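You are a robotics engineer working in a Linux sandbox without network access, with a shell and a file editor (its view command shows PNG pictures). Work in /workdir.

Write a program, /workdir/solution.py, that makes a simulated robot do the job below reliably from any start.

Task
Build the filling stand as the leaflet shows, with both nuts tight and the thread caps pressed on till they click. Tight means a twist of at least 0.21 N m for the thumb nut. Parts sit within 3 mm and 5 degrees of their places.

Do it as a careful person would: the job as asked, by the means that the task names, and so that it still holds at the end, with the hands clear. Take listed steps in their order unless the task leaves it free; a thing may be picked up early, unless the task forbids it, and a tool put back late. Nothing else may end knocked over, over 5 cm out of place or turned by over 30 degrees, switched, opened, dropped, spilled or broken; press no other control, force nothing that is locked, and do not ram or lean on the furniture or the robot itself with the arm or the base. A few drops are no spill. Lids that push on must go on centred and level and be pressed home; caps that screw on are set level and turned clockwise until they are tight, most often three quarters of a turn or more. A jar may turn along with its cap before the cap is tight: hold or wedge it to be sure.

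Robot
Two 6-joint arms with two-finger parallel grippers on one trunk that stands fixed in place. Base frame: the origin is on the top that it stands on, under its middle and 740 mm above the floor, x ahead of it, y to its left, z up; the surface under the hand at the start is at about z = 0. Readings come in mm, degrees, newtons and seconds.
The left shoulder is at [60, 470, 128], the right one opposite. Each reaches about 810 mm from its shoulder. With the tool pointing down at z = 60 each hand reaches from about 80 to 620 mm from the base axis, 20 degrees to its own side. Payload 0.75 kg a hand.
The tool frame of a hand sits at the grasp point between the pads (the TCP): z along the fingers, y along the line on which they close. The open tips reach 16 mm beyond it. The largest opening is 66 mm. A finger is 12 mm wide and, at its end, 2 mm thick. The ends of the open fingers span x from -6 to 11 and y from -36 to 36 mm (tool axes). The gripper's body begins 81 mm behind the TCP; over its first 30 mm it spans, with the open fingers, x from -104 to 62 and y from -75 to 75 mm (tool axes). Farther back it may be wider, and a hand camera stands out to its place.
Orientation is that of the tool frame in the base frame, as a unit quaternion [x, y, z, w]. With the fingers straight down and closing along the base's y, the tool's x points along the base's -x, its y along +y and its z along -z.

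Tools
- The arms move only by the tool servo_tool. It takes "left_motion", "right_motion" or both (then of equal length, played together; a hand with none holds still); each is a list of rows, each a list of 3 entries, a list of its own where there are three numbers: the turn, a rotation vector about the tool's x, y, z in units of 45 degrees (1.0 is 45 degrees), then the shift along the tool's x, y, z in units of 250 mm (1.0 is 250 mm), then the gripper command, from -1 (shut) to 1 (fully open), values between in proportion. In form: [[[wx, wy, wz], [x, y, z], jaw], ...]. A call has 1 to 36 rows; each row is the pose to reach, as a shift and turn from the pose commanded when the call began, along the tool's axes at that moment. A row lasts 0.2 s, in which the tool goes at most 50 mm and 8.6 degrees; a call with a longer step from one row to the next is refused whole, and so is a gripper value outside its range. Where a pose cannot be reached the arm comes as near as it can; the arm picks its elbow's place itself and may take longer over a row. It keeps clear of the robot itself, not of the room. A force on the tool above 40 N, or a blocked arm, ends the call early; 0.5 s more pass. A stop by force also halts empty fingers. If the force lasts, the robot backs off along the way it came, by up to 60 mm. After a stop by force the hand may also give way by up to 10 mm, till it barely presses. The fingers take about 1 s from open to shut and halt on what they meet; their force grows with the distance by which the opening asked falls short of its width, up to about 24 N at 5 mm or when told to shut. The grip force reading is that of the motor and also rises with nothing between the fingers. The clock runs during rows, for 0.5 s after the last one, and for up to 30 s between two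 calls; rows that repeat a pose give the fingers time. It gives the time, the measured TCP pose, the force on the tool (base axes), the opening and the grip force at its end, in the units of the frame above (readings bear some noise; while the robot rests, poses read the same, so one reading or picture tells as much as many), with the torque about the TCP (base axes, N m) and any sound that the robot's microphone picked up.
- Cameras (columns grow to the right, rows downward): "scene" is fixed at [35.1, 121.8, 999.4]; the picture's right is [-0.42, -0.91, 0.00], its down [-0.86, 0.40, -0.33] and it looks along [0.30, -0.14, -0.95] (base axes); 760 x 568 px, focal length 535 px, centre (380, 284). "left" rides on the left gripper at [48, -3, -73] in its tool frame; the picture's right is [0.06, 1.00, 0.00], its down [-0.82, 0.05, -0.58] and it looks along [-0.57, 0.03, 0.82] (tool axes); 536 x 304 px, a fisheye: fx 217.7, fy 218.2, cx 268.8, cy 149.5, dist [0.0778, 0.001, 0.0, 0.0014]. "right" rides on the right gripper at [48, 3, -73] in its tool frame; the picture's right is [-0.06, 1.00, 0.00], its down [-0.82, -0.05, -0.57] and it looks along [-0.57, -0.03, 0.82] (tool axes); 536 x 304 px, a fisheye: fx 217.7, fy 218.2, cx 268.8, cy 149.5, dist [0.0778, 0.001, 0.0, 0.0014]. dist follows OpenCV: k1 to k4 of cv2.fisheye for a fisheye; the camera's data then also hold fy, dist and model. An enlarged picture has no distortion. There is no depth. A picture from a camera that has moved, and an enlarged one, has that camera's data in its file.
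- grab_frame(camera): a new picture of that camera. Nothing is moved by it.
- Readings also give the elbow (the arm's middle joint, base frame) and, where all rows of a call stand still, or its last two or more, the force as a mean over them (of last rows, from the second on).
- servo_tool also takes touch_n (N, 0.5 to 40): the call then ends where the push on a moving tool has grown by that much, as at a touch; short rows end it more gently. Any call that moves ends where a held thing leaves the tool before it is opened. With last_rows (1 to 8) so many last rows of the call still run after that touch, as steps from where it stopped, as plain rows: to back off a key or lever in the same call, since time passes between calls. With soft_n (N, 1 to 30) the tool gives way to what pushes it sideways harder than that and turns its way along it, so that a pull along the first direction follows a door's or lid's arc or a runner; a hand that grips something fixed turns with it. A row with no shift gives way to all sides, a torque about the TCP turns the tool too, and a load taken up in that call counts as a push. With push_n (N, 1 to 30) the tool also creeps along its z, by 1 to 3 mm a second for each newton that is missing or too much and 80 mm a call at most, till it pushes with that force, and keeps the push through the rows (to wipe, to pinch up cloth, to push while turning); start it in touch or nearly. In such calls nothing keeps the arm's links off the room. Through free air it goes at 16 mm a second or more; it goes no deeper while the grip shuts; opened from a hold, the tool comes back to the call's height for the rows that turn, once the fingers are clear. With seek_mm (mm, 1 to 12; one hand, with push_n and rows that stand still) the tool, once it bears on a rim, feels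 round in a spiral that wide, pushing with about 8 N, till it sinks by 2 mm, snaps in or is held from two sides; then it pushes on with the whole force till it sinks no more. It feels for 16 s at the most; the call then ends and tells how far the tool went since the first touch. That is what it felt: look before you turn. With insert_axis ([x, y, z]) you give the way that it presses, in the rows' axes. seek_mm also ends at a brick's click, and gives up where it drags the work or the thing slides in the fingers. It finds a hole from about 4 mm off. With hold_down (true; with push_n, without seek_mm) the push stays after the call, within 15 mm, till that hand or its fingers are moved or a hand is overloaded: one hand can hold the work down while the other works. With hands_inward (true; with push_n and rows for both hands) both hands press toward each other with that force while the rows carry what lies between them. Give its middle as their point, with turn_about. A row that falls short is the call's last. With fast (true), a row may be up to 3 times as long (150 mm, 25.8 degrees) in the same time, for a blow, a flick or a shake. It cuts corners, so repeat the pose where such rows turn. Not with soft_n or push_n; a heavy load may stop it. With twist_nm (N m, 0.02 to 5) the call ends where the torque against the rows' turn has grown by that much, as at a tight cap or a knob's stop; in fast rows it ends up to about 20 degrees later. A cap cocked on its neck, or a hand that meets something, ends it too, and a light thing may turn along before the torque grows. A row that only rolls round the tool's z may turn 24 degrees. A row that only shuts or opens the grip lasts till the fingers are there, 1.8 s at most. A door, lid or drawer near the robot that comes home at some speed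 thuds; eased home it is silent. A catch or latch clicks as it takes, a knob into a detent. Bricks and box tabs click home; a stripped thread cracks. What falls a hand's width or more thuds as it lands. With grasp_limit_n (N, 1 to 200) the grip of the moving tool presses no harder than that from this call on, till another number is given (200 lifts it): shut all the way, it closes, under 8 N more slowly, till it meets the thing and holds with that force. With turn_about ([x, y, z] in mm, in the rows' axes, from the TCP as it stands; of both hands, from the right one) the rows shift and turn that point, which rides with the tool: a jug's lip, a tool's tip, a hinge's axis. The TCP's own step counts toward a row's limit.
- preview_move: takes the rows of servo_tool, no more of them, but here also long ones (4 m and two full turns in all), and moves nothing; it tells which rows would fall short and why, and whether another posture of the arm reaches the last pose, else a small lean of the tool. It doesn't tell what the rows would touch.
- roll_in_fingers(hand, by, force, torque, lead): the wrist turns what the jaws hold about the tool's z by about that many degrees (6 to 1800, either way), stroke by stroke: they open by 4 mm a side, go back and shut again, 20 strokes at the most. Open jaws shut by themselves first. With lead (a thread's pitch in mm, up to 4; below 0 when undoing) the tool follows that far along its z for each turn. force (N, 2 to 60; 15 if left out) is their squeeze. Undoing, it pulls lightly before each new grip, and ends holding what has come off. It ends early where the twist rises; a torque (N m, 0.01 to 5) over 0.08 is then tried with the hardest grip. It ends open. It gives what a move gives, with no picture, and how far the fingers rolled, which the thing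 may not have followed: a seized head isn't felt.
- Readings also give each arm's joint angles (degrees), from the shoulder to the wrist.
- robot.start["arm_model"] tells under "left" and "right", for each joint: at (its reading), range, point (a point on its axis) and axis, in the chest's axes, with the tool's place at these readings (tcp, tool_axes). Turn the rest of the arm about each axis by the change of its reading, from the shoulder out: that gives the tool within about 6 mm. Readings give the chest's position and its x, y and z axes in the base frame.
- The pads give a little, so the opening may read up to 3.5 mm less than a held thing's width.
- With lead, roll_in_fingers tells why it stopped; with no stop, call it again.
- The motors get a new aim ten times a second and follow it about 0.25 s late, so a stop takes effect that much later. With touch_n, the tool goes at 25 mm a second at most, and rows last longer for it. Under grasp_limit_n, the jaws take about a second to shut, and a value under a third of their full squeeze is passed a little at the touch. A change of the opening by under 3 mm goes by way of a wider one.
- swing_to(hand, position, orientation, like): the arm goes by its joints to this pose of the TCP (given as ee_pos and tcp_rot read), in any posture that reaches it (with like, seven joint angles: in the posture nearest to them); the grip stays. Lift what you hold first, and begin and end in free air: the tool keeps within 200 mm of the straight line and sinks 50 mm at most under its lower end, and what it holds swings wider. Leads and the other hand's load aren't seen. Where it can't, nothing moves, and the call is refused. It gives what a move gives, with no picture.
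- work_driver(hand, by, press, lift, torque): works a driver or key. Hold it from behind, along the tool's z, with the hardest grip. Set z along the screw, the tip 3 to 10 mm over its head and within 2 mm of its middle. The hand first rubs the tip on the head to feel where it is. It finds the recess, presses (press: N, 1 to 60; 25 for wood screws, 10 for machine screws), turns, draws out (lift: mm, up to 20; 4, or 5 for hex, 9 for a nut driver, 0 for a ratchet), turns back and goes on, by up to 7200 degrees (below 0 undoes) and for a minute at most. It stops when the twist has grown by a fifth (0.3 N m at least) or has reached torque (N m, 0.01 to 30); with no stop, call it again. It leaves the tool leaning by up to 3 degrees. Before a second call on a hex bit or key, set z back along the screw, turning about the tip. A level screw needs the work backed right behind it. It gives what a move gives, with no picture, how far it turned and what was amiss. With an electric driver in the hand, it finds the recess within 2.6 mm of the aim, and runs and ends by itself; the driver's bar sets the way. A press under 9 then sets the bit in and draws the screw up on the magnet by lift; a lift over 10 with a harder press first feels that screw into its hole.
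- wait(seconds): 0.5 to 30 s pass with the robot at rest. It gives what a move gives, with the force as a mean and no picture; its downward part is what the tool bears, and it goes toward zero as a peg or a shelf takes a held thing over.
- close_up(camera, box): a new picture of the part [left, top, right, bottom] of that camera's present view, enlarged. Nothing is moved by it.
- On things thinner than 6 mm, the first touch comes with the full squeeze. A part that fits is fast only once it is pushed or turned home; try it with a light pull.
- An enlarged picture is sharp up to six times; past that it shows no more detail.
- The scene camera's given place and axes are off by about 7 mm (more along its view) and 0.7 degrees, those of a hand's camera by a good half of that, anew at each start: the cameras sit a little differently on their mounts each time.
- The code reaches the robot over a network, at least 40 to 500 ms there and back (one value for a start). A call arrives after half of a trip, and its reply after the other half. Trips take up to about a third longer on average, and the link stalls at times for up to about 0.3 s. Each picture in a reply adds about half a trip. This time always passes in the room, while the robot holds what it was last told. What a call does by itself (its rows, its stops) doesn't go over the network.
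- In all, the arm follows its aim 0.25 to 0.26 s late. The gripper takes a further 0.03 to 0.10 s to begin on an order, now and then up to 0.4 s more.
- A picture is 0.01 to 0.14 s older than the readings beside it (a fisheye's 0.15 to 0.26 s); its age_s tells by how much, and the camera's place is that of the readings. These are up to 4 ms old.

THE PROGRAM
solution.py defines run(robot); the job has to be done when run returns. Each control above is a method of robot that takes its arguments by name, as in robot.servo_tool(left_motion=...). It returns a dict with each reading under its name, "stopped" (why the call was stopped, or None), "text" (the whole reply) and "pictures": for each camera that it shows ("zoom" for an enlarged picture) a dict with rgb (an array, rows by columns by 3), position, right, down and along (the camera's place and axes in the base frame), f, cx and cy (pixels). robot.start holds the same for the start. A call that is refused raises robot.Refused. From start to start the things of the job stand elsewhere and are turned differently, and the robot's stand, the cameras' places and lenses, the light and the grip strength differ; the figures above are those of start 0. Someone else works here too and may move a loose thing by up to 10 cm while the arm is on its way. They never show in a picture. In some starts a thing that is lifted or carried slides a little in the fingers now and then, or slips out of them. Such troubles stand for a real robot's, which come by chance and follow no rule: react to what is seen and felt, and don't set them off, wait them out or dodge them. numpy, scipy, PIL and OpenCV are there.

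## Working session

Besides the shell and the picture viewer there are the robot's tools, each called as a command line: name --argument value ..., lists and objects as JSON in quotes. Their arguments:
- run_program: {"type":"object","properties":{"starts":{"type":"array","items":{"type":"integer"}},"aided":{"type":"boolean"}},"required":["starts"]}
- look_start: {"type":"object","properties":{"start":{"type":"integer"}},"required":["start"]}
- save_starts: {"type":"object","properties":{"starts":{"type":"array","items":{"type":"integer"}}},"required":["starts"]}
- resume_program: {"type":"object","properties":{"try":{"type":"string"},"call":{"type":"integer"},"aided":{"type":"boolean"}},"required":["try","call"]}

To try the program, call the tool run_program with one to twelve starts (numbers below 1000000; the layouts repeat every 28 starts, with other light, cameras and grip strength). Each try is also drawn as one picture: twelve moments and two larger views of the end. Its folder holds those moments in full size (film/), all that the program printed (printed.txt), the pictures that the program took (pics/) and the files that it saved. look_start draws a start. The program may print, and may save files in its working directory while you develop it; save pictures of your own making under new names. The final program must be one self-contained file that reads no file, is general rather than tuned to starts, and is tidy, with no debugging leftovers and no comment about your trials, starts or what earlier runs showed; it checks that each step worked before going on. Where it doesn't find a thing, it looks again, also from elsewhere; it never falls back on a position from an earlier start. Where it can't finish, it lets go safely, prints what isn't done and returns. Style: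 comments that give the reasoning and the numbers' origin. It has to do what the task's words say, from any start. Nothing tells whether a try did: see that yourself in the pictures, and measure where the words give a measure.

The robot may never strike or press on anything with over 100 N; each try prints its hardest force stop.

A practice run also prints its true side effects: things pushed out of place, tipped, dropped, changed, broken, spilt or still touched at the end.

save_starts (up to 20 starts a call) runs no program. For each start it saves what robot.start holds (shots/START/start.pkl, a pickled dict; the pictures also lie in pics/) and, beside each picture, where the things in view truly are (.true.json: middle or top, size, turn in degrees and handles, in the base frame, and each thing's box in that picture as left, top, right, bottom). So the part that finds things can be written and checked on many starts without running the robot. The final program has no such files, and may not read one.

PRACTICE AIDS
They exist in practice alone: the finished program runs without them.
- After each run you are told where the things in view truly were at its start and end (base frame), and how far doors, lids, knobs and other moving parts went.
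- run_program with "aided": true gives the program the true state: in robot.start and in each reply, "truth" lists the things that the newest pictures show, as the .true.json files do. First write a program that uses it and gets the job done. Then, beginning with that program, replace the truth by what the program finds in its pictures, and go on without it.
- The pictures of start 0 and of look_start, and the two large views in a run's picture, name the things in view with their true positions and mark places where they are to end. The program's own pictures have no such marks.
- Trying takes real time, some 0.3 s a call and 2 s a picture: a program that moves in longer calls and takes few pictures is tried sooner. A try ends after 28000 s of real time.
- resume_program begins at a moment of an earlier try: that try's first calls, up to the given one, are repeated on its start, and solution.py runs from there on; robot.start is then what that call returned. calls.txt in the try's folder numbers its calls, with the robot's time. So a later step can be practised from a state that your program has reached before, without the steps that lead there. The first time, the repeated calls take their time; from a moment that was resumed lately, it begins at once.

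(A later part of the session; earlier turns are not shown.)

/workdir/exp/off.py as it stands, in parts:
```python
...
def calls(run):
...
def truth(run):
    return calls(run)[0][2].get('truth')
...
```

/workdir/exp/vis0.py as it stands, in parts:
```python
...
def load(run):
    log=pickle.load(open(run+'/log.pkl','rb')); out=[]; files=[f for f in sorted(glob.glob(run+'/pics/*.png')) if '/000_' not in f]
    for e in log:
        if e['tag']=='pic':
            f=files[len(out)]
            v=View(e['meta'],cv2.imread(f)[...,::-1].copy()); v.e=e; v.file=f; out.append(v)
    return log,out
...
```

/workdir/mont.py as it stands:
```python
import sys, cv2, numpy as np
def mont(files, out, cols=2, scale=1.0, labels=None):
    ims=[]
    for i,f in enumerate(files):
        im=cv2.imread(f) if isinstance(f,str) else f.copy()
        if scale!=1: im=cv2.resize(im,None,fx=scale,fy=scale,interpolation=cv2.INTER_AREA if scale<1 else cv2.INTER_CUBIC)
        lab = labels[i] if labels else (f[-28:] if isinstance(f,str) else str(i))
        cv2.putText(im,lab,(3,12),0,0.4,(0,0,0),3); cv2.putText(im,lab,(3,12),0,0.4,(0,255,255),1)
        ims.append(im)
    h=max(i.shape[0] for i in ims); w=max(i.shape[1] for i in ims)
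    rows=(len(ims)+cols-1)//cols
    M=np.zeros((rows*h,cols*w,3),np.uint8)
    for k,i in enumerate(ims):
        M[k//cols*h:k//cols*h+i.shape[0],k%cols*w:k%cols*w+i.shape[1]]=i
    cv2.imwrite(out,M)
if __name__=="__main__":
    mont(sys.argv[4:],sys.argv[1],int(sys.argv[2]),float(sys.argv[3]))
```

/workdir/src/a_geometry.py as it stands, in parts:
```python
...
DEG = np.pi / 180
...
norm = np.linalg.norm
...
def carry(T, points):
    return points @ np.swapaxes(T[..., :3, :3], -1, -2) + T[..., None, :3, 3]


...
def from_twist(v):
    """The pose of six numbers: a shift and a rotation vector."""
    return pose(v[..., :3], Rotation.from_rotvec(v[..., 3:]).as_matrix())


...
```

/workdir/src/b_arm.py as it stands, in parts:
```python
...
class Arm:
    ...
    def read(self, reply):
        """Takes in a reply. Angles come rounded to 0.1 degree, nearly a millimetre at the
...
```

```bash
cd /workdir; cat src/f_find.py; cat exp/e4.py exp/dog.py exp/off.py; cat tmp/t5.py
```

```text
# ------------------------------------------------------------------------------------- finding

def grid(*ranges):
    return np.stack(np.meshgrid(*[np.arange(*r) for r in ranges], indexing="ij"), -1).reshape(-1, len(ranges))


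def blocked(world, view, parts, grown):
    """The pixels that arms and these parts cover."""
    mask = np.zeros(view.size[::-1], np.uint8)
    for T, solid in view.screens + world.solids(parts):
        points = carry(inv(view.T) @ T, solid.points)
        points = points[points[:, 2] > 5]
        if len(points) > 2:
            cv2.fillConvexPoly(mask, cv2.convexHull(np.clip(view.pixels(points), -9999, 9999).astype(np.int32)), 1)
    return cv2.dilate(mask, np.ones((2 * grown + 1,) * 2, np.uint8)) > 0


def edge_evidence(views, shape, poses, slack, samples=48):
    """For each pose, how well the shape's edges show there, as a mean over the views that see
    it (about 1 at best), with `slack` mm of blur. Hopeless poses are dropped along the way."""
    total, count, alive = np.zeros(len(poses)), np.zeros(len(poses)), np.arange(len(poses))
    upright = poses[0, 2, 2] > 0.7
    for view in views:
        T = poses[alive]
        eyes = carry(inv(T), view.T[None, :3, 3])[:, 0]
        if shape.boxes:
            eye = eyes.mean(0)
        else:                                   # a round part looks the same from all sides
            eye = np.array([400.0, 0, 700 if upright else 80])
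            T = T @ pose(R=turn(2, np.arctan2(eyes[:, 1], eyes[:, 0])))
        edges = shape.seen_from(eye)
        edges = edges[np.linspace(0, len(edges) - 1, min(samples, len(edges))).astype(int)].astype(np.float32)
        T = (inv(view.T) @ T).astype(np.float32)
        near = (T[:, 2, 3] > 20) & (abs(view.pixels(T[:, :3, 3]) - view.size / 2) < 0.7 * view.size).all(1)
        if not near.any():
            continue
        T, which = T[near], alive[near]
        blur = max(0.8, slack * view.f / np.median(T[:, 2, 3]))
        free = view.free[..., None]
        field = np.dstack([cv2.GaussianBlur(view.field * free, (0, 0), blur) * free * np.float32(np.hypot(1, 0.8 * blur)), free])
        for part in np.array_split(np.arange(len(T)), 1 + len(T) // 4000):
            points, ahead = carry(T[part], edges[:, :3]), edges[:, 3:] @ np.swapaxes(T[part, :3, :3], 1, 2)
            u, v = (ahead[..., k] * points[..., 2] - points[..., k] * ahead[..., 2] for k in (0, 1))
            found = sample(field, view.pixels(points))
            total[which[part]] += ((found[..., 0] * (v * v - u * u) - 2 * found[..., 1] * u * v) / (u * u + v * v + 1e-9)).mean(1)
            count[which[part]] += found[..., 2].mean(1)
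        alive = alive[(count[alive] < 1.5) | (total[alive] > (0.22 - 0.2 / count[alive].clip(1)) * count[alive])]
    return total / (count + 0.7)


def peaks(places, merit, apart, count):
    """Indices of the best places that lie this far apart."""
    merit, found = merit.copy(), []
    while len(found) < count and merit.max() > 0:
        found.append(merit.argmax())
        merit[norm(places[:, :2] - places[found[-1], :2], axis=1) < apart] = 0
    return found


def looks(views, shape, T):
    """A round part's brightness against the table around it, its chroma and its hue."""
    r0, z0, r1, z1 = max(shape.cones, key=lambda cone: cone[0] + cone[2])[:4]
    inner = carry(T, np.vstack([circle(0.7 * r1, z1), circle(0.5 * r1, (z0 + z1) / 2)]))
    outer = circle(max(shape.reach, shape.height / 3) + 14, 0, count=24) + inner.mean(0) * [1, 1, 0]
    found = []
    for view in views:
        uvs = [view.project(points) for points in (inner, outer)]
        uvs = [uv[view.inside(uv) & (sample(view.free, uv) > 0.5)] for uv in uvs]
        if len(uvs[0]) > 20 and len(uvs[1]) > 5:
            own, ground = (np.median(sample(view.lab, uv), 0) for uv in uvs)
            found.append([own[0] / ground[0], *own[1:]])
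    brightness, a, b = np.median(found, 0) if found else [np.nan] * 3
    return brightness, np.hypot(a, b), np.arctan2(b, a)


# The loose parts in the order in which they are looked for, the plainest first, so that their
# edges are out of the way for the faint ones. How many there are, their brightness against the
# table, whether they are coloured, and the least edge evidence, about 2/3 of what they show.
LOOSE = {"funnel": (3, (0.2, 1.3), True, 0.6), "lid": (3, (0.4, 1.4), True, 0.6),
         "spacer": (2, (0, 0.48), False, 0.45), "strainer": (3, (0.6, 1.5), False, 0.52),
         "cap": (2, (1.1, 2.5), False, 0.5), "nut": (2, (0.33, 0.88), False, 0.5),
         "bottle": (3, (0.65, 1.35), False, 0.36)}
# A part that has fallen over: its axis' angle from upright, and the height of its origin.
LYING = {"funnel": (66.5 * DEG, 4.6), "bottle": (90 * DEG, 24.5), "spacer": (90 * DEG, 9.0)}
TABLE = (20, 720), (-570, 420)
# Parts stand level on the table, a funnel in its rack 2 mm higher; one that lies may rest on something.
STANDING, FALLEN = spread(2, 0.7, 0.3), spread(3, 2, 3)


def resting(kind, places):
    """Poses for rows of x, y (standing) or of x, y and heading (lying, with its middle at x, y)."""
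    spots = np.c_[places[:, :2], np.zeros(len(places))]
    if places.shape[1] == 2:
        return pose(spots)
    angle, height = LYING[kind]
    R = turn(2, places[:, 2]) @ turn(1, angle)
    return pose(spots - R[..., 2] * [1, 1, 0] * SHAPES[kind].height / 2 + height * Z, R)


def mask_known(world, views, but=()):
    """Marks in each view what is still free to show an unknown part."""
    for view in views:
        view.free = np.float32(~blocked(world, view, [p for p in world.parts if not p.shape.clear and p not in but], 2))


def find_loose(world, views, kind, count, region=TABLE, but=()):
    """Up to `count` poses and hues of parts of this kind that the world doesn't hold yet."""
    shape, (_, (dark, bright), coloured, least) = SHAPES[kind], LOOSE[kind]
    mask_known(world, views, but)
    taken = world.solids([p for p in world.parts if p not in but and not isinstance(p.holder, Arm)])
    found = []
    for steps in [(4.0, 4.0)] + [(7.0, 7.0, 15 * DEG)] * (kind in LYING):
        if len(found) >= count:
            break
        places = grid(*[(*span, step) for span, step in zip((*region, (0, 2 * np.pi)), steps)])
        merit = edge_evidence(views, shape, resting(kind, places), steps[0] / 2, 32)
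        candidates = []
        for i in peaks(places, merit, 20, 3 * count + 6):
            near = places[i] + grid(*[(-step, 1.1 * step, step / 3) for step in steps])
            fine = edge_evidence(views, shape, resting(kind, near), 1.5)
            candidates.append((fine.max(), resting(kind, near)[fine.argmax()]))
        for merit, T in sorted(candidates, key=lambda c: -c[0]):
            brightness, chroma, hue = looks(views, shape, T)
            core = carry(T, shape.skin * [0.7, 0.7, 1])
            if (len(found) < count and merit > least and dark < brightness < bright and (chroma > 20) == coloured
                    and all(solid.distance(carry(inv(S), core)).min() > -1 for S, solid in taken)):
                found.append((T, hue))
                taken += [(T, solid) for solid in shape.solids]
    return found


def find_flat(world, views, kind):
    """The pose of the base, tray, rail or leaflet, or None. All lie across in front of the robot."""
    height, leans = {"rail": (14, (0, 1, 1)), "leaflet": (0, (21 * DEG, 38 * DEG, 4 * DEG))}.get(kind, (0, (0, 1, 1)))
    xs = (480, 700) if kind == "leaflet" else (180, 620)
    steps = 6.0, 10.0, 3 * DEG, leans[2]
    poses = lambda g: pose(np.c_[g[:, :2], np.full(len(g), height)], turn(2, g[:, 2]) @ turn(0, -g[:, 3]))
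    mask_known(world, views)
    places = grid((*xs, steps[0]), (-320, 100, steps[1]), (-114 * DEG, -65 * DEG, steps[2]), leans)
    best, best_merit = None, 0.3
    for i in peaks(places, edge_evidence(views, SHAPES[kind], poses(places), 4, 70), 25, 8):
        near = places[i] + grid(*[(-step, 1.1 * step, step / 4) for step in steps[:3]], (0, 1, 1))
        merit = edge_evidence(views, SHAPES[kind], poses(near), 1.5, 200)
        if merit.max() > best_merit:
            best, best_merit = poses(near)[merit.argmax()], merit.max()
    return best


def colours_on_leaflet(world, views, leaflet):
    """The hues of the three discs in the panel "from above" (bottom right), from left to right."""
    mask_known(world, views, [leaflet])
    sheet = np.stack(np.meshgrid(np.arange(105.0, 210), [0.0], np.arange(10.0, 85), indexing="ij"), -1)[:, 0]
    for view in views:
        uv = view.project(carry(world.where(leaflet), sheet))
        ab = sample(view.lab, uv)[..., 1:]
        vivid = cv2.morphologyEx(np.uint8(norm(ab, axis=2) > 22), cv2.MORPH_OPEN, np.ones((3, 3), np.uint8)) > 0
        across = np.flatnonzero(vivid.any(1))
        if (sample(view.free, uv) > 0.5).mean() > 0.95 and len(across) > 40:
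            thirds = [np.median(ab[rows][vivid[rows]], 0) for rows in np.array_split(across, 3)]
            return [np.arctan2(b, a) for a, b in thirds]
    return None


def map_clutter(world, views, cell=10.0):
    """Other things on the table, as a function that tells the distance to them. A cell of space
    is empty if any picture shows the table behind it, and filled if several show neither table
    nor a known part there. That errs on the large side."""
    corner = np.array([0.0, -600, 15])
    counts = 76, 116, 15
    cells = corner + cell * grid(*[(0, n, 1) for n in counts])
    table = np.c_[grid((*TABLE[0], 20), (*TABLE[1], 20)), np.zeros(35 * 50)]
    strange, bare = np.zeros(len(cells)), np.zeros(len(cells))
    for view in views:
        known = blocked(world, view, world.parts, 4)
        uv = view.project(table)
        uv = uv[view.inside(uv) & (sample(np.float32(known), uv) < 0.5)]
        if len(uv) < 40:
            continue
        tint = view.lab[..., 1:] / (view.lab[..., :1] + 16)      # the same in light and shadow
        ground, light = np.median(sample(tint, uv), 0), np.median(sample(view.lab, uv)[:, 0])
        plain = (norm(tint - ground, axis=2) < 0.055) & (abs(view.lab[..., 0] / light - 1) < 0.45)
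        uv = view.project(cells)
        seen = sample(np.float32(np.dstack([plain & ~known, ~plain & ~known])), uv) * view.inside(uv)[:, None]
        bare, strange = bare + (seen[:, 0] > 0.9), strange + (seen[:, 1] > 0.5)
    filled = ((strange >= 3) & (bare <= 0.15 * strange)).reshape(counts)
    distances = cell * (ndimage.distance_transform_edt(~filled) - 0.5)

    def distance(points):
        index = np.moveaxis((points - corner) / cell, -1, 0)
        above = np.maximum(index[2] - counts[2] + 1, 0) * cell
        return np.hypot(ndimage.map_coordinates(distances, index, order=1, mode="nearest").clip(0), above)
    return distance


def run(robot):
    A={s:Arm(robot,s) for s in('right','left')}
    sc=robot.start['pictures']['scene']
    def box(P):
        d=np.array(P,float)-sc['position']; z=d@sc['along']
        u=sc['cx']+sc['f']*(d@sc['right'])/z; v=sc['cy']+sc['f']*(d@sc['down'])/z
        return [int(np.clip(u.min(),0,740)),int(np.clip(v.min(),0,548)),int(np.clip(u.max(),20,760)),int(np.clip(v.max(),20,568))]
    def go(a,x,y,z,h,t=0,r=0):
        q=a.solve(pose([x,y,z],pointing_down(h*DEG,t*DEG,r*DEG)))
        s=a.follow([q])
        if s: print('stopped',s)
    def park(a): go(a,230,530*a.out,330,10*a.out)
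    for a in A.values():
        a.opening=66
        T=a.tool(a.q); p=T[:3,3].copy(); p[2]=max(p[2]+10,310)
        for lean in (0,10,20,30):
            hd=np.arctan2(*(p-a.shoulder)[1::-1]); R=Rotation.from_rotvec(np.cross(-Z,unit((p-a.shoulder)*[1,1,0]))*lean*DEG).as_matrix()
            q=a.solve(pose(p,R@T[:3,:3]))
            if (q>LOWEST).all() and (q<HIGHEST).all(): break
        a.follow([q]); a.regain_aim()
        if not a.aim_known: print('no sync')
        park(a)
    robot.grab_frame(camera='scene')
    for x in (190,510):
        for y in (-410,-115,180):
            robot.close_up(camera='scene',box=box([[x+i*150,y+j*140,z] for i in(-1,1) for j in(-1,1) for z in(0,60)]))
    S={'right':[(230,-300,330,35,10,0),(340,-230,320,125,0,0),(290,-110,310,70,25,0),(300,-220,360,20,5,-20),(340,-270,320,-50,0,0),(400,-400,320,10,10,0),(210,-400,320,-60,0,0),(200,-240,310,165,0,0)],
       'left':[(340,220,320,-20,5,0),(420,230,320,0,15,0),(290,110,310,-70,20,0),(230,140,350,-25,10,-15),(210,210,320,-150,0,0)]}
    for s in S:
        a=A[s]
        for p in S[s]:
            go(a,*p); robot.close_up(camera=s,box=[110,0,426,130])
        park(a)
    if abs(sc['position'][2]-999.4)<0.5:
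        a=A['right']; c=np.array([290,-130,480.]); e=unit(np.array(sc['position'])-c)
        z=unit(np.cross(np.cross(e,[.6,.8,0]),e))
        for x in (-e,np.cross(e,z),e):
            T=pose(c,np.c_[x,np.cross(z,x),z]); q=a.solve(T); print(np.round(q/DEG))
            if not ((q>LOWEST).all() and (q<HIGHEST).all()): continue
            a.follow([q])
            for w in (66,0):
                a.opening=w; a.send([a.aim]*6)
                robot.close_up(camera='scene',box=box([c-70*z+100*np.array(v) for v in itertools.product((-1,1),(-1,1),(0,))]))
        park(a)
        for w in (66,44,22,0):
            a.opening=w; a.send([a.aim]*6); robot.close_up(camera='right',box=[110,0,426,130]); robot.close_up(camera='right',box=[178,30,358,210])


# ---- development only: bounds the real time of a try and logs every call ----
import signal as _signal, time as _time, pickle as _pickle
class _Late(BaseException):
    pass
def _slim(r):
    r = dict(r)
    r['pictures'] = {k: {a: b for a, b in v.items() if a != 'rgb'} for k, v in (r.get('pictures') or {}).items()}
    return r
class _Guard:
    def __init__(self, robot, limit):
        self.__dict__.update(inner=robot, end=_time.time() + limit, start=robot.start, Refused=robot.Refused, out=open('calls.pkl', 'wb'))
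        _pickle.dump(('start', {}, _slim(robot.start), _time.time()), self.out)
    def __getattr__(self, name):
        f = getattr(self.inner, name)
        def call(**k):
            if _time.time() > self.end:
                raise _Late('real-time limit of the development build')
            _signal.alarm(600)
            COUNT[0] += 1
            try:
                r = f(**k)
            except self.Refused as e:
                _pickle.dump((name, k, str(e), _time.time()), self.out); self.out.flush()
                raise
            _pickle.dump((name, k, _slim(r), _time.time()), self.out); self.out.flush()
            return r
        return call
COUNT = [0]
_run = run
def run(robot):
    def late(*a):
        raise _Late('no progress for 600 s')
    _signal.signal(_signal.SIGALRM, late)
    _signal.alarm(600)
    t0 = _time.time()
    try:
        _run(_Guard(robot, DOG_LIMIT))
    except _Late as e:
        print('WATCHDOG', e)
    finally:
        _signal.alarm(0)
        print('real %.0f s, cpu %.0f s, %d calls' % (_time.time() - t0, _time.process_time(), COUNT[0]))
# offline helpers: loads the library and the logged calls of a try
import sys,glob,pickle,json,time,os
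sys.path.insert(0,'/workdir')
for _f in sorted(glob.glob('/workdir/src/*.py')): exec(compile(open(_f).read(),_f,'exec'))
from mont import mont
np.set_printoptions(precision=2,suppress=True,linewidth=190)
def calls(run):
    out=[]; f=open(run+'/calls.pkl','rb')
    while True:
        try: out.append(pickle.load(f))
        except Exception: break
    files=sorted([p for p in glob.glob(run+'/pics/*.png') if '/000_' not in p],key=lambda p:int(os.path.basename(p).split('_')[0])); i=0
    for n,k,r,t in out:
        if isinstance(r,dict):
            for cam,p in r['pictures'].items():
                if n=='start': p['file']=f'{run}/pics/000_{cam}.png'
                else: p['file']=files[i] if i<len(files) else None; i+=1
    return out
def rgb(p): return cv2.imread(p['file'])[...,::-1].copy()
class Fake:
    class Refused(Exception): pass
    def __init__(s,st): s.start=st
def survey(run,limit=None):
    """World and views of a logged try; nothing fitted yet"""
    C=calls(run); robot=Fake(C[0][2]); arms=[Arm(robot,s) for s in('right','left')]; W=World(arms,robot.start); V=[]
    for n,k,r,t in C[1:]:
        if not isinstance(r,dict): continue
        if 'time' in r and not r['pictures']:
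            for a in arms: a.read(r)
        for p in r['pictures'].values():
            if 'dist' in p and p.get('model')=='fisheye': continue
            arm={'right':arms[0],'left':arms[1]}.get(k['camera']); p=dict(p,rgb=rgb(p)); v=W.view(p,arm); v.file=p['file']; V.append(v)
            if limit and len(V)>=limit: return C,W,V
    return C,W,V
def draw(W,v,parts=None,s=1.5,fingers=False):
    im=cv2.resize(cv2.imread(v.file),None,fx=s,fy=s,interpolation=cv2.INTER_CUBIC); parts=parts or W.parts; T=v.T
    E=W.edges(v,parts,W.x); T2=v.T; v.T=T
    dot=lambda u,c: cv2.circle(im,tuple(np.round(((u+.5)*s-.5)*8).astype(int).tolist()),5,c,-1,cv2.LINE_AA,3)
    for p,e in zip(parts,E):
        for u in v.project(carry(W.where(p),e[:,:3])): dot(u,(255,0,255))
    if fingers and v.arm:
        for sd in(1,-1):
            F=FINGER*[1,sd,1]+[0,sd*v.width/2,0]; uv=v.project(carry(W.tool(v.arm,v.q),F[:12]))
            cv2.polylines(im,[cv2.convexHull(((uv+.5)*s).astype(np.int32))],True,(0,255,255))
    return im
def truth(run):
    return calls(run)[0][2].get('truth')
def calibrated(run):
    C,W,V=survey(run,20); tr={t['name']:t for t in truth(run)}
    P=[W.add(k,pose([*tr[n]['centre'][:2],z],turn(2,tr[n]['yaw']*DEG)),spread(2,dz,.05,1)) for k,n,z,dz in(('base','stand base',0,.1),('tray','drip tray',0,.1),('rail','funnel rail',14,.5))]
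    out=[[W.fit(v,P) for v in V] for rep in range(2)]
    return C,W,V,np.array(out)
def ortho(V,z=0,s=1.,xs=(-50,780),ys=(-620,620)):
    y,x=np.meshgrid(np.arange(ys[1],ys[0],-1/s),np.arange(xs[1],xs[0],-1/s)); Q=np.stack([x,y,0*x+z],-1); L=[]
    for v in V:
        uv=v.project(Q); a=sample(v.lab,uv); a[~v.inside(uv)]=np.nan; L.append(a)
    return L
exec(open('/workdir/exp/off.py').read())
for s in sys.argv[1:]:
  run='runs/008_start'+s; t0=time.time(); T_=[]
  C,W,V=survey(run,20); tr=truth(run)
  for kind in('base','tray','rail'):
    T=find_flat(W,V[:1],kind); W.add(kind,T,spread(10,.5 if kind=='rail' else .1,.05,2))
  T_.append(time.time()-t0)
  for rep in range(2):
    for v in V: W.fit(v,W.parts[:3])
  T_.append(time.time()-t0)
  L=W.add('leaflet',find_flat(W,V[:1]+V[7:10],'leaflet'),spread(3,1,2,1)); T_.append(time.time()-t0)
  for kind in LOOSE:
    for T,hue in find_loose(W,V[1:],kind,LOOSE[kind][0]):
        p=W.add(kind,T,STANDING if T[2,2]>.9 else FALLEN); p.hue=hue
  T_.append(time.time()-t0)
  sh=np.array([W.fit(v,W.parts) for v in V]); T_.append(time.time()-t0)
  hues=colours_on_leaflet(W,V[1:],L); cl=map_clutter(W,V); T_.append(time.time()-t0)
  out=[]
  for p,x in zip(W.parts,sh.T):
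    c=carry(W.where(p),np.array([[0,0,p.shape.height/2]]))[0]; t=min(tr,key=lambda t:norm(np.array(t['centre'][:2])-c[:2])); e=norm(np.array(t['centre'][:2])-c[:2])
    out.append('%s%s %.2f %s%s'%(p.kind[:3],'~' if W.where(p)[2,2]<.8 else '',np.nanmedian(x),'%.0f'%e if e<15 else '?','/%.0f'%(p.hue/DEG) if p.kind in('lid','funnel') else ''))
  print(s,len(W.parts),np.round(T_),np.array(hues or 0)/DEG,W.where(L)[:3,3].round(),(np.arccos(W.where(L)[2,2])/DEG).round(),'\n  ',' '.join(out))
  for v in V: v.field=v.free=None
  g=grid((760,0,-4),(560,-600,-4)); h=np.zeros(len(g))
  for z in range(15,160,10): h[cl(np.c_[g,0*h+z])<1]=z
  cv2.imwrite(f'tmp/cl{s}.png',cv2.applyColorMap((h*1.6).astype(np.uint8).reshape(190,290),cv2.COLORMAP_JET))
  pickle.dump((W.x,W.P,[(p.kind,p.T,getattr(p,'hue',0)) for p in W.parts]),open(f'tmp/w{s}.pkl','wb'))
```

View /workdir/start0/pics/000_scene.png

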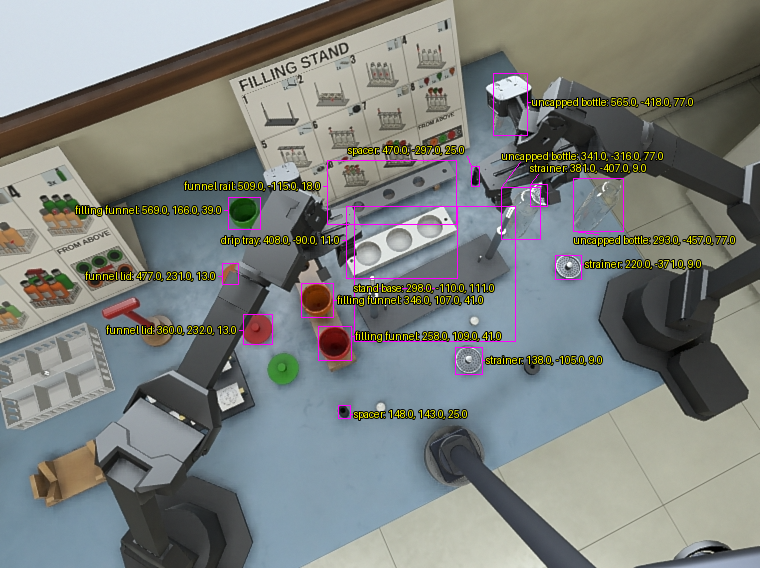

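```bash
cd /workdir; ls runs runs/008_start0 runs/008_start0/pics shots | head -100; python3 -c "
import json;t=json.load(open('shots/0/pics/000_scene.true.json'))
for x in (t if isinstance(t,list) else t.get('things',t)): print(x)
" | cut -c1-260
```

```text
runs:
002_start0
003_start0
003_start2
003_start3
005_start0
005_start1
005_start3
005_start9
006_start10
006_start18
006_start2
007_start10
007_start16
007_start2
007_start7
008_start0
008_start1
008_start11
008_start12
008_start15
008_start18
008_start2
008_start3
008_start4
008_start6
008_start7
008_start8

runs/008_start0:
calls.pkl
calls.txt
film
film.png
pics
printed.txt
solution.py

runs/008_start0/pics:
000_left.json
000_left.png
000_right.json
000_right.png
000_scene.json
000_scene.png
009_scene.json
009_scene.png
010_zoom.json
010_zoom.png
011_zoom.json
011_zoom.png
012_zoom.json
012_zoom.png
013_zoom.json
013_zoom.png
014_zoom.json
014_zoom.png
015_zoom.json
015_zoom.png
017_zoom.json
017_zoom.png
020_zoom.json
020_zoom.png
022_zoom.json
022_zoom.png
025_zoom.json
025_zoom.png
027_zoom.json
027_zoom.png
030_zoom.json
030_zoom.png
032_zoom.json
032_zoom.png
036_zoom.json
036_zoom.png
040_zoom.json
040_zoom.png
043_zoom.json
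043_zoom.png
045_zoom.json
045_zoom.png
048_zoom.json
048_zoom.png
051_zoom.json
051_zoom.png
057_zoom.json
057_zoom.png
059_zoom.json
059_zoom.png
063_zoom.json
063_zoom.png
065_zoom.json
065_zoom.png
070_zoom.json
070_zoom.png
071_zoom.json
071_zoom.png
073_zoom.json
073_zoom.png
074_zoom.json
{'name': 'stand base', 'centre': [298.0, -110.0, 111.0], 'size': [300.0, 90.0, 221.0], 'yaw': -87.0, 'tilt': 0, 'foot_top_z': [0.0, 221.0], 'box': [354, 206, 515, 341]}
{'name': 'drip tray', 'centre': [408.0, -90.0, 11.0], 'size': [226.0, 59.0, 22.0], 'yaw': -89.0, 'tilt': 0, 'foot_top_z': [0.0, 22.0], 'box': [346, 206, 457, 278]}
{'name': 'uncapped bottle', 'centre': [293.0, -457.0, 77.0], 'size': [50.0, 48.0, 154.0], 'yaw': 155.0, 'tilt': 0, 'foot_top_z': [0.0, 154.0], 'box': [573, 178, 623, 231]}
{'name': 'filling funnel', 'centre': [346.0, 107.0, 41.0], 'size': [56.0, 56.0, 78.0], 'yaw': -92.0, 'tilt': 0, 'foot_top_z': [2.0, 80.0], 'box': [301, 283, 333, 317]}
{'name': 'funnel rail', 'centre': [509.0, -115.0, 18.0], 'size': [290.0, 40.0, 8.0], 'yaw': -90.0, 'tilt': 0, 'foot_top_z': [14.0, 22.0], 'box': [327, 160, 456, 224]}
{'name': 'uncapped bottle', 'centre': [565.0, -418.0, 77.0], 'size': [50.0, 48.0, 154.0], 'yaw': 100.0, 'tilt': 0, 'foot_top_z': [0.0, 154.0], 'box': [493, 73, 527, 135]}
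{'name': 'filling funnel', 'centre': [569.0, 166.0, 39.0], 'size': [56.0, 56.0, 78.0], 'yaw': 108.0, 'tilt': 0, 'foot_top_z': [0.0, 78.0], 'box': [228, 197, 260, 229]}
{'name': 'strainer', 'centre': [381.0, -407.0, 9.0], 'size': [49.0, 49.0, 18.0], 'yaw': -13.0, 'tilt': 0, 'foot_top_z': [0.0, 19.0], 'box': [530, 184, 547, 206]}
{'name': 'strainer', 'centre': [220.0, -371.0, 9.0], 'size': [49.0, 49.0, 18.0], 'yaw': 31.0, 'tilt': 0, 'foot_top_z': [0.0, 19.0], 'box': [555, 255, 581, 279]}
{'name': 'uncapped bottle', 'centre': [341.0, -316.0, 77.0], 'size': [50.0, 48.0, 154.0], 'yaw': -21.0, 'tilt': 0, 'foot_top_z': [0.0, 154.0], 'box': [501, 187, 540, 239]}
{'name': 'filling funnel', 'centre': [258.0, 109.0, 41.0], 'size': [56.0, 56.0, 78.0], 'yaw': -92.0, 'tilt': 0, 'foot_top_z': [2.0, 80.0], 'box': [318, 326, 351, 360]}
{'name': 'funnel lid', 'centre': [360.0, 232.0, 13.0], 'size': [58.0, 58.0, 26.0], 'yaw': -72.0, 'tilt': 0, 'foot_top_z': [0.0, 26.0], 'box': [243, 314, 272, 344]}
{'name': 'funnel lid', 'centre': [477.0, 231.0, 13.0], 'size': [58.0, 58.0, 26.0], 'yaw': 98.0, 'tilt': 0, 'foot_top_z': [0.0, 26.0], 'box': [222, 263, 238, 284]}
{'name': 'spacer', 'centre': [148.0, 143.0, 25.0], 'size': [18.0, 18.0, 50.0], 'yaw': 77.0, 'tilt': 0, 'foot_top_z': [0.0, 50.0], 'box': [338, 405, 350, 418]}
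{'name': 'strainer', 'centre': [138.0, -105.0, 9.0], 'size': [49.0, 49.0, 18.0], 'yaw': 10.0, 'tilt': 0, 'foot_top_z': [0.0, 19.0], 'box': [455, 347, 482, 374]}
{'name': 'spacer', 'centre': [470.0, -297.0, 25.0], 'size': [18.0, 18.0, 50.0], 'yaw': 140.0, 'tilt': 0, 'foot_top_z': [0.0, 50.0], 'box': [471, 166, 479, 186]}
```

```bash
cd /workdir; cat mont.py; ls tmp/cl*.png tmp/w*.pkl; rm -f tmp/m.png; python3 mont.py tmp/m.png 4 1.3 $(ls tmp/cl*.png | head -12)
```

```text
import sys, cv2, numpy as np
def mont(files, out, cols=2, scale=1.0, labels=None):
    ims=[]
    for i,f in enumerate(files):
        im=cv2.imread(f) if isinstance(f,str) else f.copy()
        if scale!=1: im=cv2.resize(im,None,fx=scale,fy=scale,interpolation=cv2.INTER_AREA if scale<1 else cv2.INTER_CUBIC)
        lab = labels[i] if labels else (f[-28:] if isinstance(f,str) else str(i))
        cv2.putText(im,lab,(3,12),0,0.4,(0,0,0),3); cv2.putText(im,lab,(3,12),0,0.4,(0,255,255),1)
        ims.append(im)
    h=max(i.shape[0] for i in ims); w=max(i.shape[1] for i in ims)
    rows=(len(ims)+cols-1)//cols
    M=np.zeros((rows*h,cols*w,3),np.uint8)
    for k,i in enumerate(ims):
        M[k//cols*h:k//cols*h+i.shape[0],k%cols*w:k%cols*w+i.shape[1]]=i
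    cv2.imwrite(out,M)
if __name__=="__main__":
    mont(sys.argv[4:],sys.argv[1],int(sys.argv[2]),float(sys.argv[3]))
tmp/cl0.png
tmp/cl1.png
tmp/cl11.png
tmp/cl12.png
tmp/cl15.png
tmp/cl18.png
tmp/cl2.png
tmp/cl3.png
tmp/cl4.png
tmp/cl6.png
tmp/cl7.png
tmp/cl8.png
tmp/w0.pkl
tmp/w1.pkl
tmp/w11.pkl
tmp/w12.pkl
tmp/w15.pkl
tmp/w18.pkl
tmp/w2.pkl
tmp/w3.pkl
tmp/w4.pkl
tmp/w6.pkl
tmp/w7.pkl
tmp/w8.pkl
```

View /workdir/tmp/m.png

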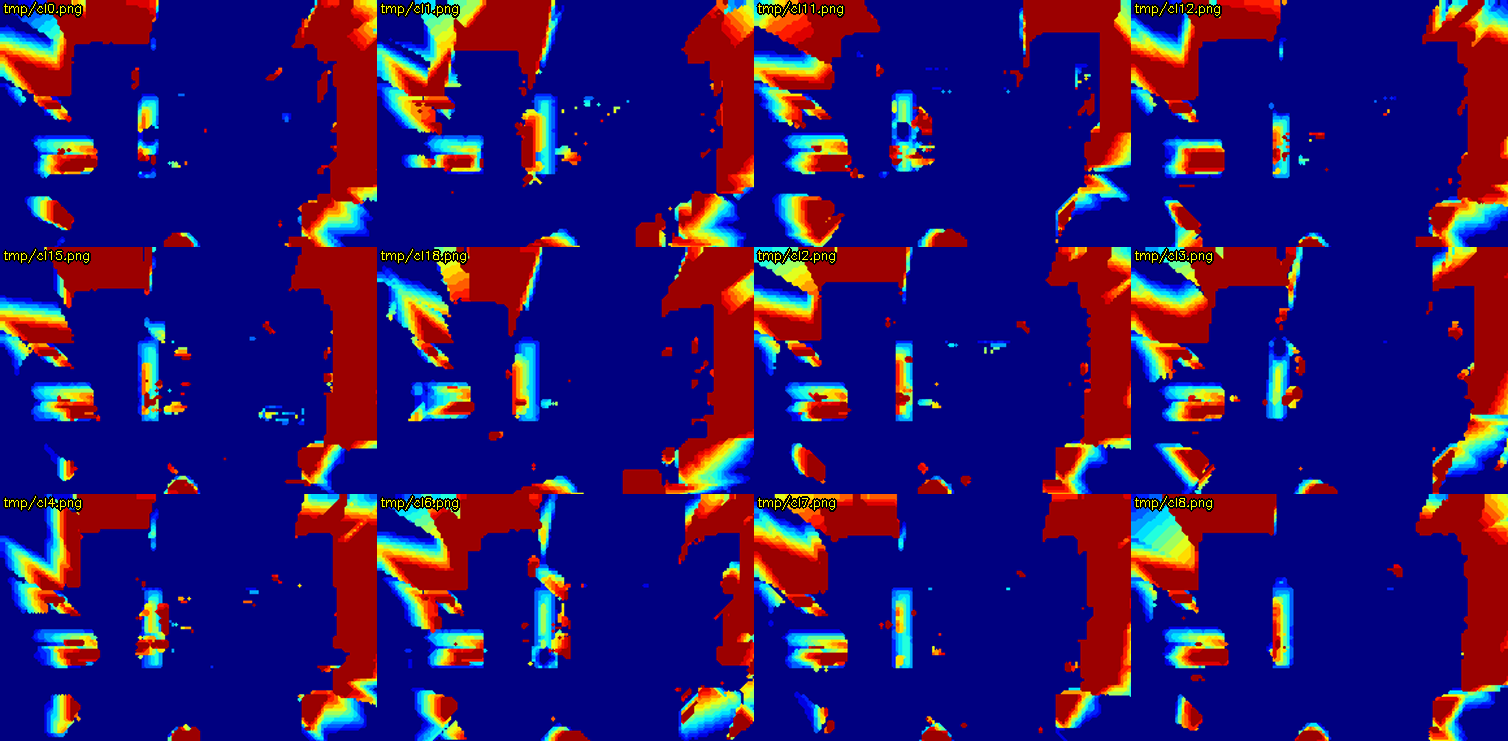

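```bash
cd /workdir; cat exp/e3.py; cat exp/e2.py; head -c 1500 runs/007_start2/printed.txt; ls runs/006_start18; python3 - <<'E'
exec(open('/workdir/exp/off.py').read())
C=calls('runs/008_start0')
for n,k,r,t in C[1:4]:
    print(n,list(r.keys()) if isinstance(r,dict) else r); print(r['text'][:1500])
E
```

```text
def run(robot):
    log=[]; res=[]
    R=Arm(robot,'right',log)
    mode={2:0,10:1,7:2,16:3}[[s for s,x in {2:-41.9,10:-148.8,7:-17.6,16:108.2}.items() if abs(robot.start['pictures']['scene']['position'][0]-x)<.2][0]]
    rng=np.random.default_rng(0); k=R.k
    try:
      for T0 in [frame(down(30),[300,-250,270]),frame(down(50,22),[310,-30,275])]:
        R.swing(T0); off=np.zeros(6)
        for n in range(5):
            T=T0.copy(); T[:3,3]+=rng.uniform(-4,4,3); qd=k.ik(T,R.q)[0]; J=k.fk(qd,True)[1]
            up=np.linalg.solve(J,[0,0,1,0,0,0]); sg=np.sign(up); sg[[0,3,5]]=1
            errs=[]
            for it in range(5):
                if mode==0:
                    B=D(np.array([1.5,3,2.2,1.5,1.5,1.5]))*sg
                    Q=[qd+off+B*f for f in(1,1,.67,.33,0)]
                elif mode==1:
                    A=D(np.array([.6,1.5,1.,.6,.6,.6]))*sg
                    Q=[qd+off+A*(-1)**i*(1-i/12) for i in range(12)]+[qd+off]
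                elif mode==2:
                    B=D(np.array([1.,2.6,1.6,1.,1.,1.]))*sg
                    Q=[qd+off+B*f for f in(1,1,0)]
                else:
                    e=qd-k.ik(R.T,R.q)[0]
                    if it==0: Q=[qd+off]*2
                    else:
                        A=(D(np.array([.3,1.1,.55,.3,.3,.3]))*np.sign(e)+1.5*e)*(np.abs(e)>D(.06))
                        Q=[qd+off+A,qd+off]
                R.rows([k.fk(q) for q in Q])
                e=qd-k.ik(R.T,R.q)[0]; p1=R.T[:3,3]-T[:3,3]
                if mode<3: off+=e*(1 if it==0 else .7)
                errs.append(np.r_[p1,np.degrees(e)])
            R.wait(.5); errs.append(np.r_[R.T[:3,3]-T[:3,3],np.degrees(qd-k.ik(R.T,R.q)[0])])
            res.append(errs)
    finally:
        pickle.dump((mode,res,log),open('log.pkl','wb'))
def run(robot):
    log=[]
    R=Arm(robot,'right',log); L=Arm(robot,'left',log)
    sc=robot.start['pictures']['scene']
    def box(c,half):
        d=np.array(c)-sc['position']; z=d@sc['along']
        u=sc['cx']+sc['f']*(d@sc['right'])/z; v=sc['cy']+sc['f']*(d@sc['down'])/z; s=max(47,half*sc['f']/z)
        return [max(0,int(u-s*1.33)),max(0,int(v-s)),min(760,int(u+s*1.33)),min(568,int(v+s))]
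    try:
        if sc['position'][1]>600:
            R.swing(frame(down(-10),[250,-520,330]))
            seen=set()
            for t in robot.start['truth']:
                if t['name'] in('filling funnel','uncapped bottle','strainer','funnel lid','spacer') and (t['name'] not in seen or t['name']=='filling funnel'):
                    seen.add(t['name']); R.pic(box(t['centre'],70),cam='scene',tag=t['name'])
            for c in [(318,13,190),(318,-10,30),(200,-100,0),(200,-300,0)]: R.pic(box(c,60),cam='scene')
            for j in [1,.5,0,-.5,-1]:
                R.rows([R.cmd]*6,jaw=j); R.pic(); print(j,R.w,R.r['right_finger_force'])
            R.pic([0,0,536,304]); R.pic([118,0,418,300]); R.pic([218,50,318,150])
            return
        for T in [frame(down(30),[300,-220,280]),frame(down(50,20),[310,-50,270])]:
            R.line(T)
            for i in range(4): R.wait(.5)
            q=R.k.ik(R.cmd,R.q)[0]; sg=np.array([1,-1,1,1,1,1])
            for s in [1]*6+[-1]*10+[1]*8:
                q=q+sg*s*D(.25); R.rows([R.k.fk(q)]); log[-1]['tag']='stair'
            for i in range(3): R.wait(1)
            for rep in range(2):
                A=D(np.array([.5,.9,.9,.5,.6,.7]))*sg
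                R.rows([R.k.fk(q+A*(-1)**(i+rep)*(1-i/6)) for i in range(6) for _ in range(2)]+[R.k.fk(q)]); log[-1]['tag']='dither'; R.wait(1)
    finally:
        pickle.dump(log,open('log.pkl','wb'))
Traceback (most recent call last):
  File "solution.py", line 150, in run
    _run(_Guard(robot, DOG_LIMIT))
    ~~~~^^^^^^^^^^^^^^^^^^^^^^^^^^
  File "solution.py", line 92, in run
    R.swing(T0); off=np.zeros(6)
    ~~~~~~~^^^^
  File "solution.py", line 58, in swing
    r=s.robot.swing_to(hand=s.h,position=list(T[:3,3]),orientation=list(Rot.from_matrix(T[:3,:3]).as_quat()))
  File "solution.py", line 139, in call
    return f(**k)
Refused: it found no way there; nothing moved
calls.txt
film
film.png
log.pkl
pics
printed.txt
solution.py
servo_tool ['stopped', 'text', 'time', 'left_ee_pos', 'left_tcp_rot', 'left_contact_force', 'left_wrist_torque', 'left_gripper_width', 'left_finger_force', 'left_joint angles', 'left_elbow', 'right_ee_pos', 'right_tcp_rot', 'right_contact_force', 'right_wrist_torque', 'right_gripper_width', 'right_finger_force', 'right_joint angles', 'right_elbow', "right joints allow a turn about the tool's z of", 'chest position', 'chest axes', 'truth', 'pictures']
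time: 1.6
left_ee_pos: [343.7, 86.8, 226.3]
left_tcp_rot: [0.001, 1.0, 0.005, -0.004]
left_contact_force: [-4.1, 7.1, -4.8]
left_wrist_torque: [-0.38, -0.2, -0.07]
left_gripper_width: 66.0
left_finger_force: 0.1
left_joint angles: [53.5, 25.8, 0.0, 53.8, 0.0, 101.2, 53.4]
left_elbow: [169.7, 325.1, 375.0]
right_ee_pos: [281.5, -215.2, 316.9]
right_tcp_rot: [-0.001, 1.0, -0.007, -0.005]
right_contact_force: [1.2, 0.3, 0.9]
right_wrist_torque: [-0.03, 0.14, 0.04]
right_gripper_width: 65.9
right_finger_force: 0.0
right_joint angles: [49.0, -1.0, 0.0, 74.0, 0.0, 108.0, 48.9]
right_elbow: [98.0, -429.5, 429.4]
right joints allow a turn about the tool's z of: [120.0, -220.0]
chest position: [0.1, -0.1, 128.0]
chest axes: [[1.0, 0.0, 0.0], [0.0, 1.0, 0.0], [0.0, 0.0, 1.0]]
swing_to ['stopped', 'text', 'time', 'left_ee_pos', 'left_tcp_rot', 'left_contact_force', 'left_wrist_torque', 'left_gripper_width', 'left_finger_force', 'left_joint angles', 'left_elbow', 'right_ee_pos', 'right_tcp_rot', 'right_contact_force', 'right_wrist_torque', 'right_gripper_width', 'right_finger_force', 'right_joint angles', 'right_elbow', 'chest position', 'chest axes', 'truth', 'pictures']
time: 2.4
left_ee_pos: [343.7, 86.8, 226.4]
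left_tcp_rot: [0.001, 1.0, 0.005, -0.004]
left_contact_force: [-3.3, 6.0, -4.5]
left_wrist_torque: [-0.36, -0.17, -0.05]
left_gripper_width: 66.0
left_finger_force: 0.1
left_joint angles: [53.5, 25.8, 0.0, 53.8, 0.0, 101.2, 53.4]
left_elbow: [169.7, 325.1, 375.0]
right_ee_pos: [281.4, -215.1, 316.9]
right_tcp_rot: [-0.001, 1.0, -0.007, -0.005]
right_contact_force: [-0.4, -1.6, -1.4]
right_wrist_torque: [-0.08, 0.19, 0.02]
right_gripper_width: 65.9
right_finger_force: 0.0
right_joint angles: [49.0, -1.0, 0.0, 74.0, 0.0, 108.0, 48.9]
right_elbow: [98.0, -429.5, 429.4]
chest position: [0.1, -0.1, 128.0]
chest axes: [[1.0, 0.0, 0.0], [0.0, 1.0, 0.0], [0.0, 0.0, 1.0]]
servo_tool ['stopped', 'text', 'time', 'left_ee_pos', 'left_tcp_rot', 'left_contact_force', 'left_wrist_torque', 'left_gripper_width', 'left_finger_force', 'left_joint angles', 'left_elbow', 'right_ee_pos', 'right_tcp_rot', 'right_contact_force', 'right_wrist_torque', 'right_gripper_width', 'right_finger_force', 'right_joint angles', 'right_elbow', "right joints allow a turn about the tool's z of", 'chest position', 'chest axes', 'truth', 'pictures']
time: 6.2
left_ee_pos: [343.6, 86.7, 226.6]
left_tcp_rot: [0.001, 1.0, 0.005, -0.004]
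left_contact_force: [-2.8, 3.9, -2.5]
left_wrist_torque: [-0.28, -0.12, -0.04]
left_gripper_width: 66.0
left_finger_force: 0.0
left_joint angles: [53.5, 25.8, 0.0, 53.8, 0.0, 101.2, 53.4]
left_elbow: [169.7, 325.1, 375.0]
right_ee_pos: [229.0, -528.7, 332.4]
right_tcp_rot: [0.086, 0.996, 0.0, 0.001]
right_contact_force: [2.1, 0.9, 5.9]
right_wrist_torque: [0.21, 0.37, 0.02]
right_gripper_width: 65.9
right_finger_force: 0.0
right_joint angles: [-19.2, -30.0, 0.0, 97.6, 0.0, 112.4, -9.4]
right_elbow: [-31.3, -437.7, 418.5]
right joints allow a turn about the tool's z of: [180.0, -160.0]
chest position: [0.1, -0.1, 128.0]
chest axes: [[1.0, 0.0, 0.0], [0.0, 1.0, 0.0], [0.0, 0.0, 1.0]]
```

```bash
cd /workdir; export OMP_NUM_THREADS=1 OPENBLAS_NUM_THREADS=1; cat > tmp/t6.py <<'E'
exec(open('/workdir/exp/off.py').read())
for s in (0,1,2,3,4,6,7,8,11,12,15,18):
  run=f'runs/008_start{s}'; C=calls(run); tr=truth(run); x,P,parts=pickle.load(open(f'tmp/w{s}.pkl','rb'))
  A=[];B=[]
  for i,(k,T,h) in enumerate(parts):
    T=T@from_twist(x[54+6*i:60+6*i]); c=carry(T,np.array([[0,0,SHAPES[k].height/2]]))[0]
    t=min(tr,key=lambda t:norm(np.array(t['centre'][:2])-c[:2]))
    if norm(np.array(t['centre'][:2])-c[:2])<15 and k!='leaflet': A.append(c);B.append(t['centre'])
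  A=np.array(A);B=np.array(B); d=(A-B)[:,:2]; a=A[:,:2]-[300,0]
  M=np.vstack([np.c_[np.ones(len(a)),0*a[:,0],-a[:,1],a[:,0]],np.c_[0*a[:,0],np.ones(len(a)),a[:,0],a[:,1]]]); sol=np.linalg.lstsq(M,d.T.ravel(),rcond=None)[0]
  print(s,sol[:2],'rot %.2f scale %.4f res %.2f'%(sol[2]/DEG,sol[3],np.std(M@sol-d.T.ravel())),'R',x[6:12]/DEG,'L',x[30:36]/DEG,'sag',x[13:17]/DEG, np.sqrt(np.diag(P)[54:56]))
print(C[0][2]['arm_model'] if 'arm_model' in C[0][2] else C[0][2].keys())
E
python3 tmp/t6.py | cut -c1-1500
```

```text
0 [-5.35 -1.14] rot -0.32 scale 0.0005 res 0.32 R [-0.14 -0.12 -0.11 -0.66  2.25  2.1 ] L [ 0.24 -0.88  0.33 -2.    0.36  2.1 ] sag [-0.19 -0.11  0.12 -0.05] [0.31 0.3 ]
1 [-2.13 -1.2 ] rot -0.06 scale 0.0003 res 0.63 R [ 0.51 -0.03  0.16 -1.8   0.76  0.26] L [-1.1   0.85 -1.08  2.14  0.57 -2.62] sag [-0.24  0.19  0.35 -0.09] [0.32 0.3 ]
2 [0.16 2.44] rot 0.15 scale 0.0002 res 0.30 R [-0.08 -0.01 -0.16  0.61 -0.68 -1.1 ] L [-0.89  0.13 -0.05  3.25  0.11 -0.65] sag [-0.05 -0.17  0.09 -0.05] [0.34 0.31]
3 [-3.34  4.76] rot 0.17 scale 0.0004 res 0.45 R [-0.75  0.09 -0.2   3.27  0.4  -0.9 ] L [ 0.   -1.19 -0.46  0.46  2.02  2.29] sag [-0.05  0.13  0.07  0.03] [0.32 0.31]
4 [-2.63 -5.37] rot -0.25 scale -0.0030 res 1.54 R [-1.85 -0.55  0.63  2.31  2.6  -1.34] L [-1.14  1.64 -1.15  1.82  1.06  0.96] sag [ 0.2  -0.45  0.01 -0.14] [0.36 0.33]
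6 [-1.96 -2.17] rot -0.25 scale -0.0016 res 0.47 R [-1.29 -0.78  0.4   1.91  1.37 -1.97] L [ 0.45 -1.17  0.33 -2.66 -1.51  0.39] sag [-0.08 -0.16  0.38 -0.14] [0.31 0.31]
7 [-0.19  5.35] rot 0.85 scale -0.0001 res 0.29 R [ 0.01 -0.07 -0.24  2.54 -1.51  2.63] L [ 0.87 -0.56  0.49 -0.13  1.24  5.64] sag [-0.14  0.01 -0.22 -0.07] [0.32 0.3 ]
8 [ 2.42 -0.55] rot -0.30 scale -0.0002 res 0.30 R [ 0.51  0.34 -0.41 -2.16  0.51 -4.26] L [-2.13  1.17 -0.92  5.02 -1.01 -0.85] sag [-0.23  0.19  0.03  0.  ] [0.33 0.31]
11 [7.69 3.41] rot 0.49 scale 0.0011 res 0.33 R [ 0.47  0.11 -0.45  0.34 -2.73 -1.76] L [ 0.73  0.8  -1.02  1.15  0.64  0.62] sag [-0.03  0.02 -0.02 -0.17] [0.33 0.31]
12 [-9.08  3.02] rot -0.01 scale 0.0006 res 0.37 R [-0.94 -0.26 -0.34  2.71  2.5  -0.05] L [ 1.05 -1.63  1.13 -2.96  1.65 -0.08] sag [-0.13 -0.25 -0.17 -0.2 ] [0.31 0.3 ]
15 [2.68 4.43] rot 0.65 scale 0.0002 res 0.31 R [-0.02  0.44 -0.1   2.43 -2.33  2.22] L [ 0.06 -0.06 -0.73  1.55  1.41  0.73] sag [-0.03  0.16  0.08  0.18] [0.3  0.32]
18 [1.12 0.09] rot 0.01 scale 0.0010 res 0.39 R [-0.74 -0.17  0.42  1.78 -0.6   1.38] L [ 1.47 -0.95  0.37 -4.24 -0.73  1.91] sag [-0.18  0.05  0.28  0.07] [0.32 0.3 ]
{'left': {'at': [-0.16, -3.95, 0.0, 91.08, 0.05, 93.45, -0.19], 'range': [[-175.0, 175.0], [-104.0, 70.0], [0.0, 0.0], [2.0, 178.0], [-175.0, 175.0], [-105.0, 126.0], [-175.0, 175.0]], 'point': [[60.0, 470.0, -48.0], [60.0, 470.0, 0.0], [60.0, 470.0, 0.0], [98.8, 470.1, 303.4], [298.5, 470.7, 313.4], [398.4, 470.9, 318.4], [397.3, 470.8, 213.7]], 'axis': [[0.0, 0.0, -1.0], [-0.0028, 1.0, 0.0], [0.0, 0.0, 0.0], [-0.0028, 1.0, 0.0], [-0.9987, -0.0028, -0.05], [-0.0027, 1.0, -0.0009], [0.0102, 0.001, 0.9999]], 'slides': [False, False, False, False, False, False, False], 'tcp': [396.4, 470.8, 118.7], 'tool_axes':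 [[-1.0, -0.0002, 0.0094], [-0.0002, 1.0, -0.001], [-0.0094, -0.001, -1.0]]}, 'right': {'at': [8.41, -12.92, 0.0, 99.59, -0.17, 93.74, 8.3], 'range': [[-175.0, 175.0], [-104.0, 70.0], [0.0, 0.0], [2.0, 178.0], [-175.0, 175.0], [-105.0, 126.0], [-175.0, 175.0]], 'point': [[60.0, -470.0, -48.0], [60.0, -470.0, 0.0], [60.0, -470.0, 0.0], [51.0, -471.3, 305.8], [248.6, -442.1, 317.4], [347.3, -427.5, 323.2], [346.6, -428.0, 218.4]], 'axis': [[0.0, 0.0, 1.0], [-0.1462, 0.9893, 0.0], [0.0, 0.0, 0.0], [-0.1462, 0.9893, 0.0], [0.9876, 0.1459, 0.0581], [-0.146, 0.9893, -0.003], [-0.0067, -0.004, -1.0]], 'slides': [False, False, False, False, False, False, False], 'tcp': [346.0, -428.3, 123.4], 'tool_axes': [[-1.0, -0.0008, 0.0059], [-0.0008, 1.0, -0.004], [-0.0059, -0.004, -1.0]]}}
```

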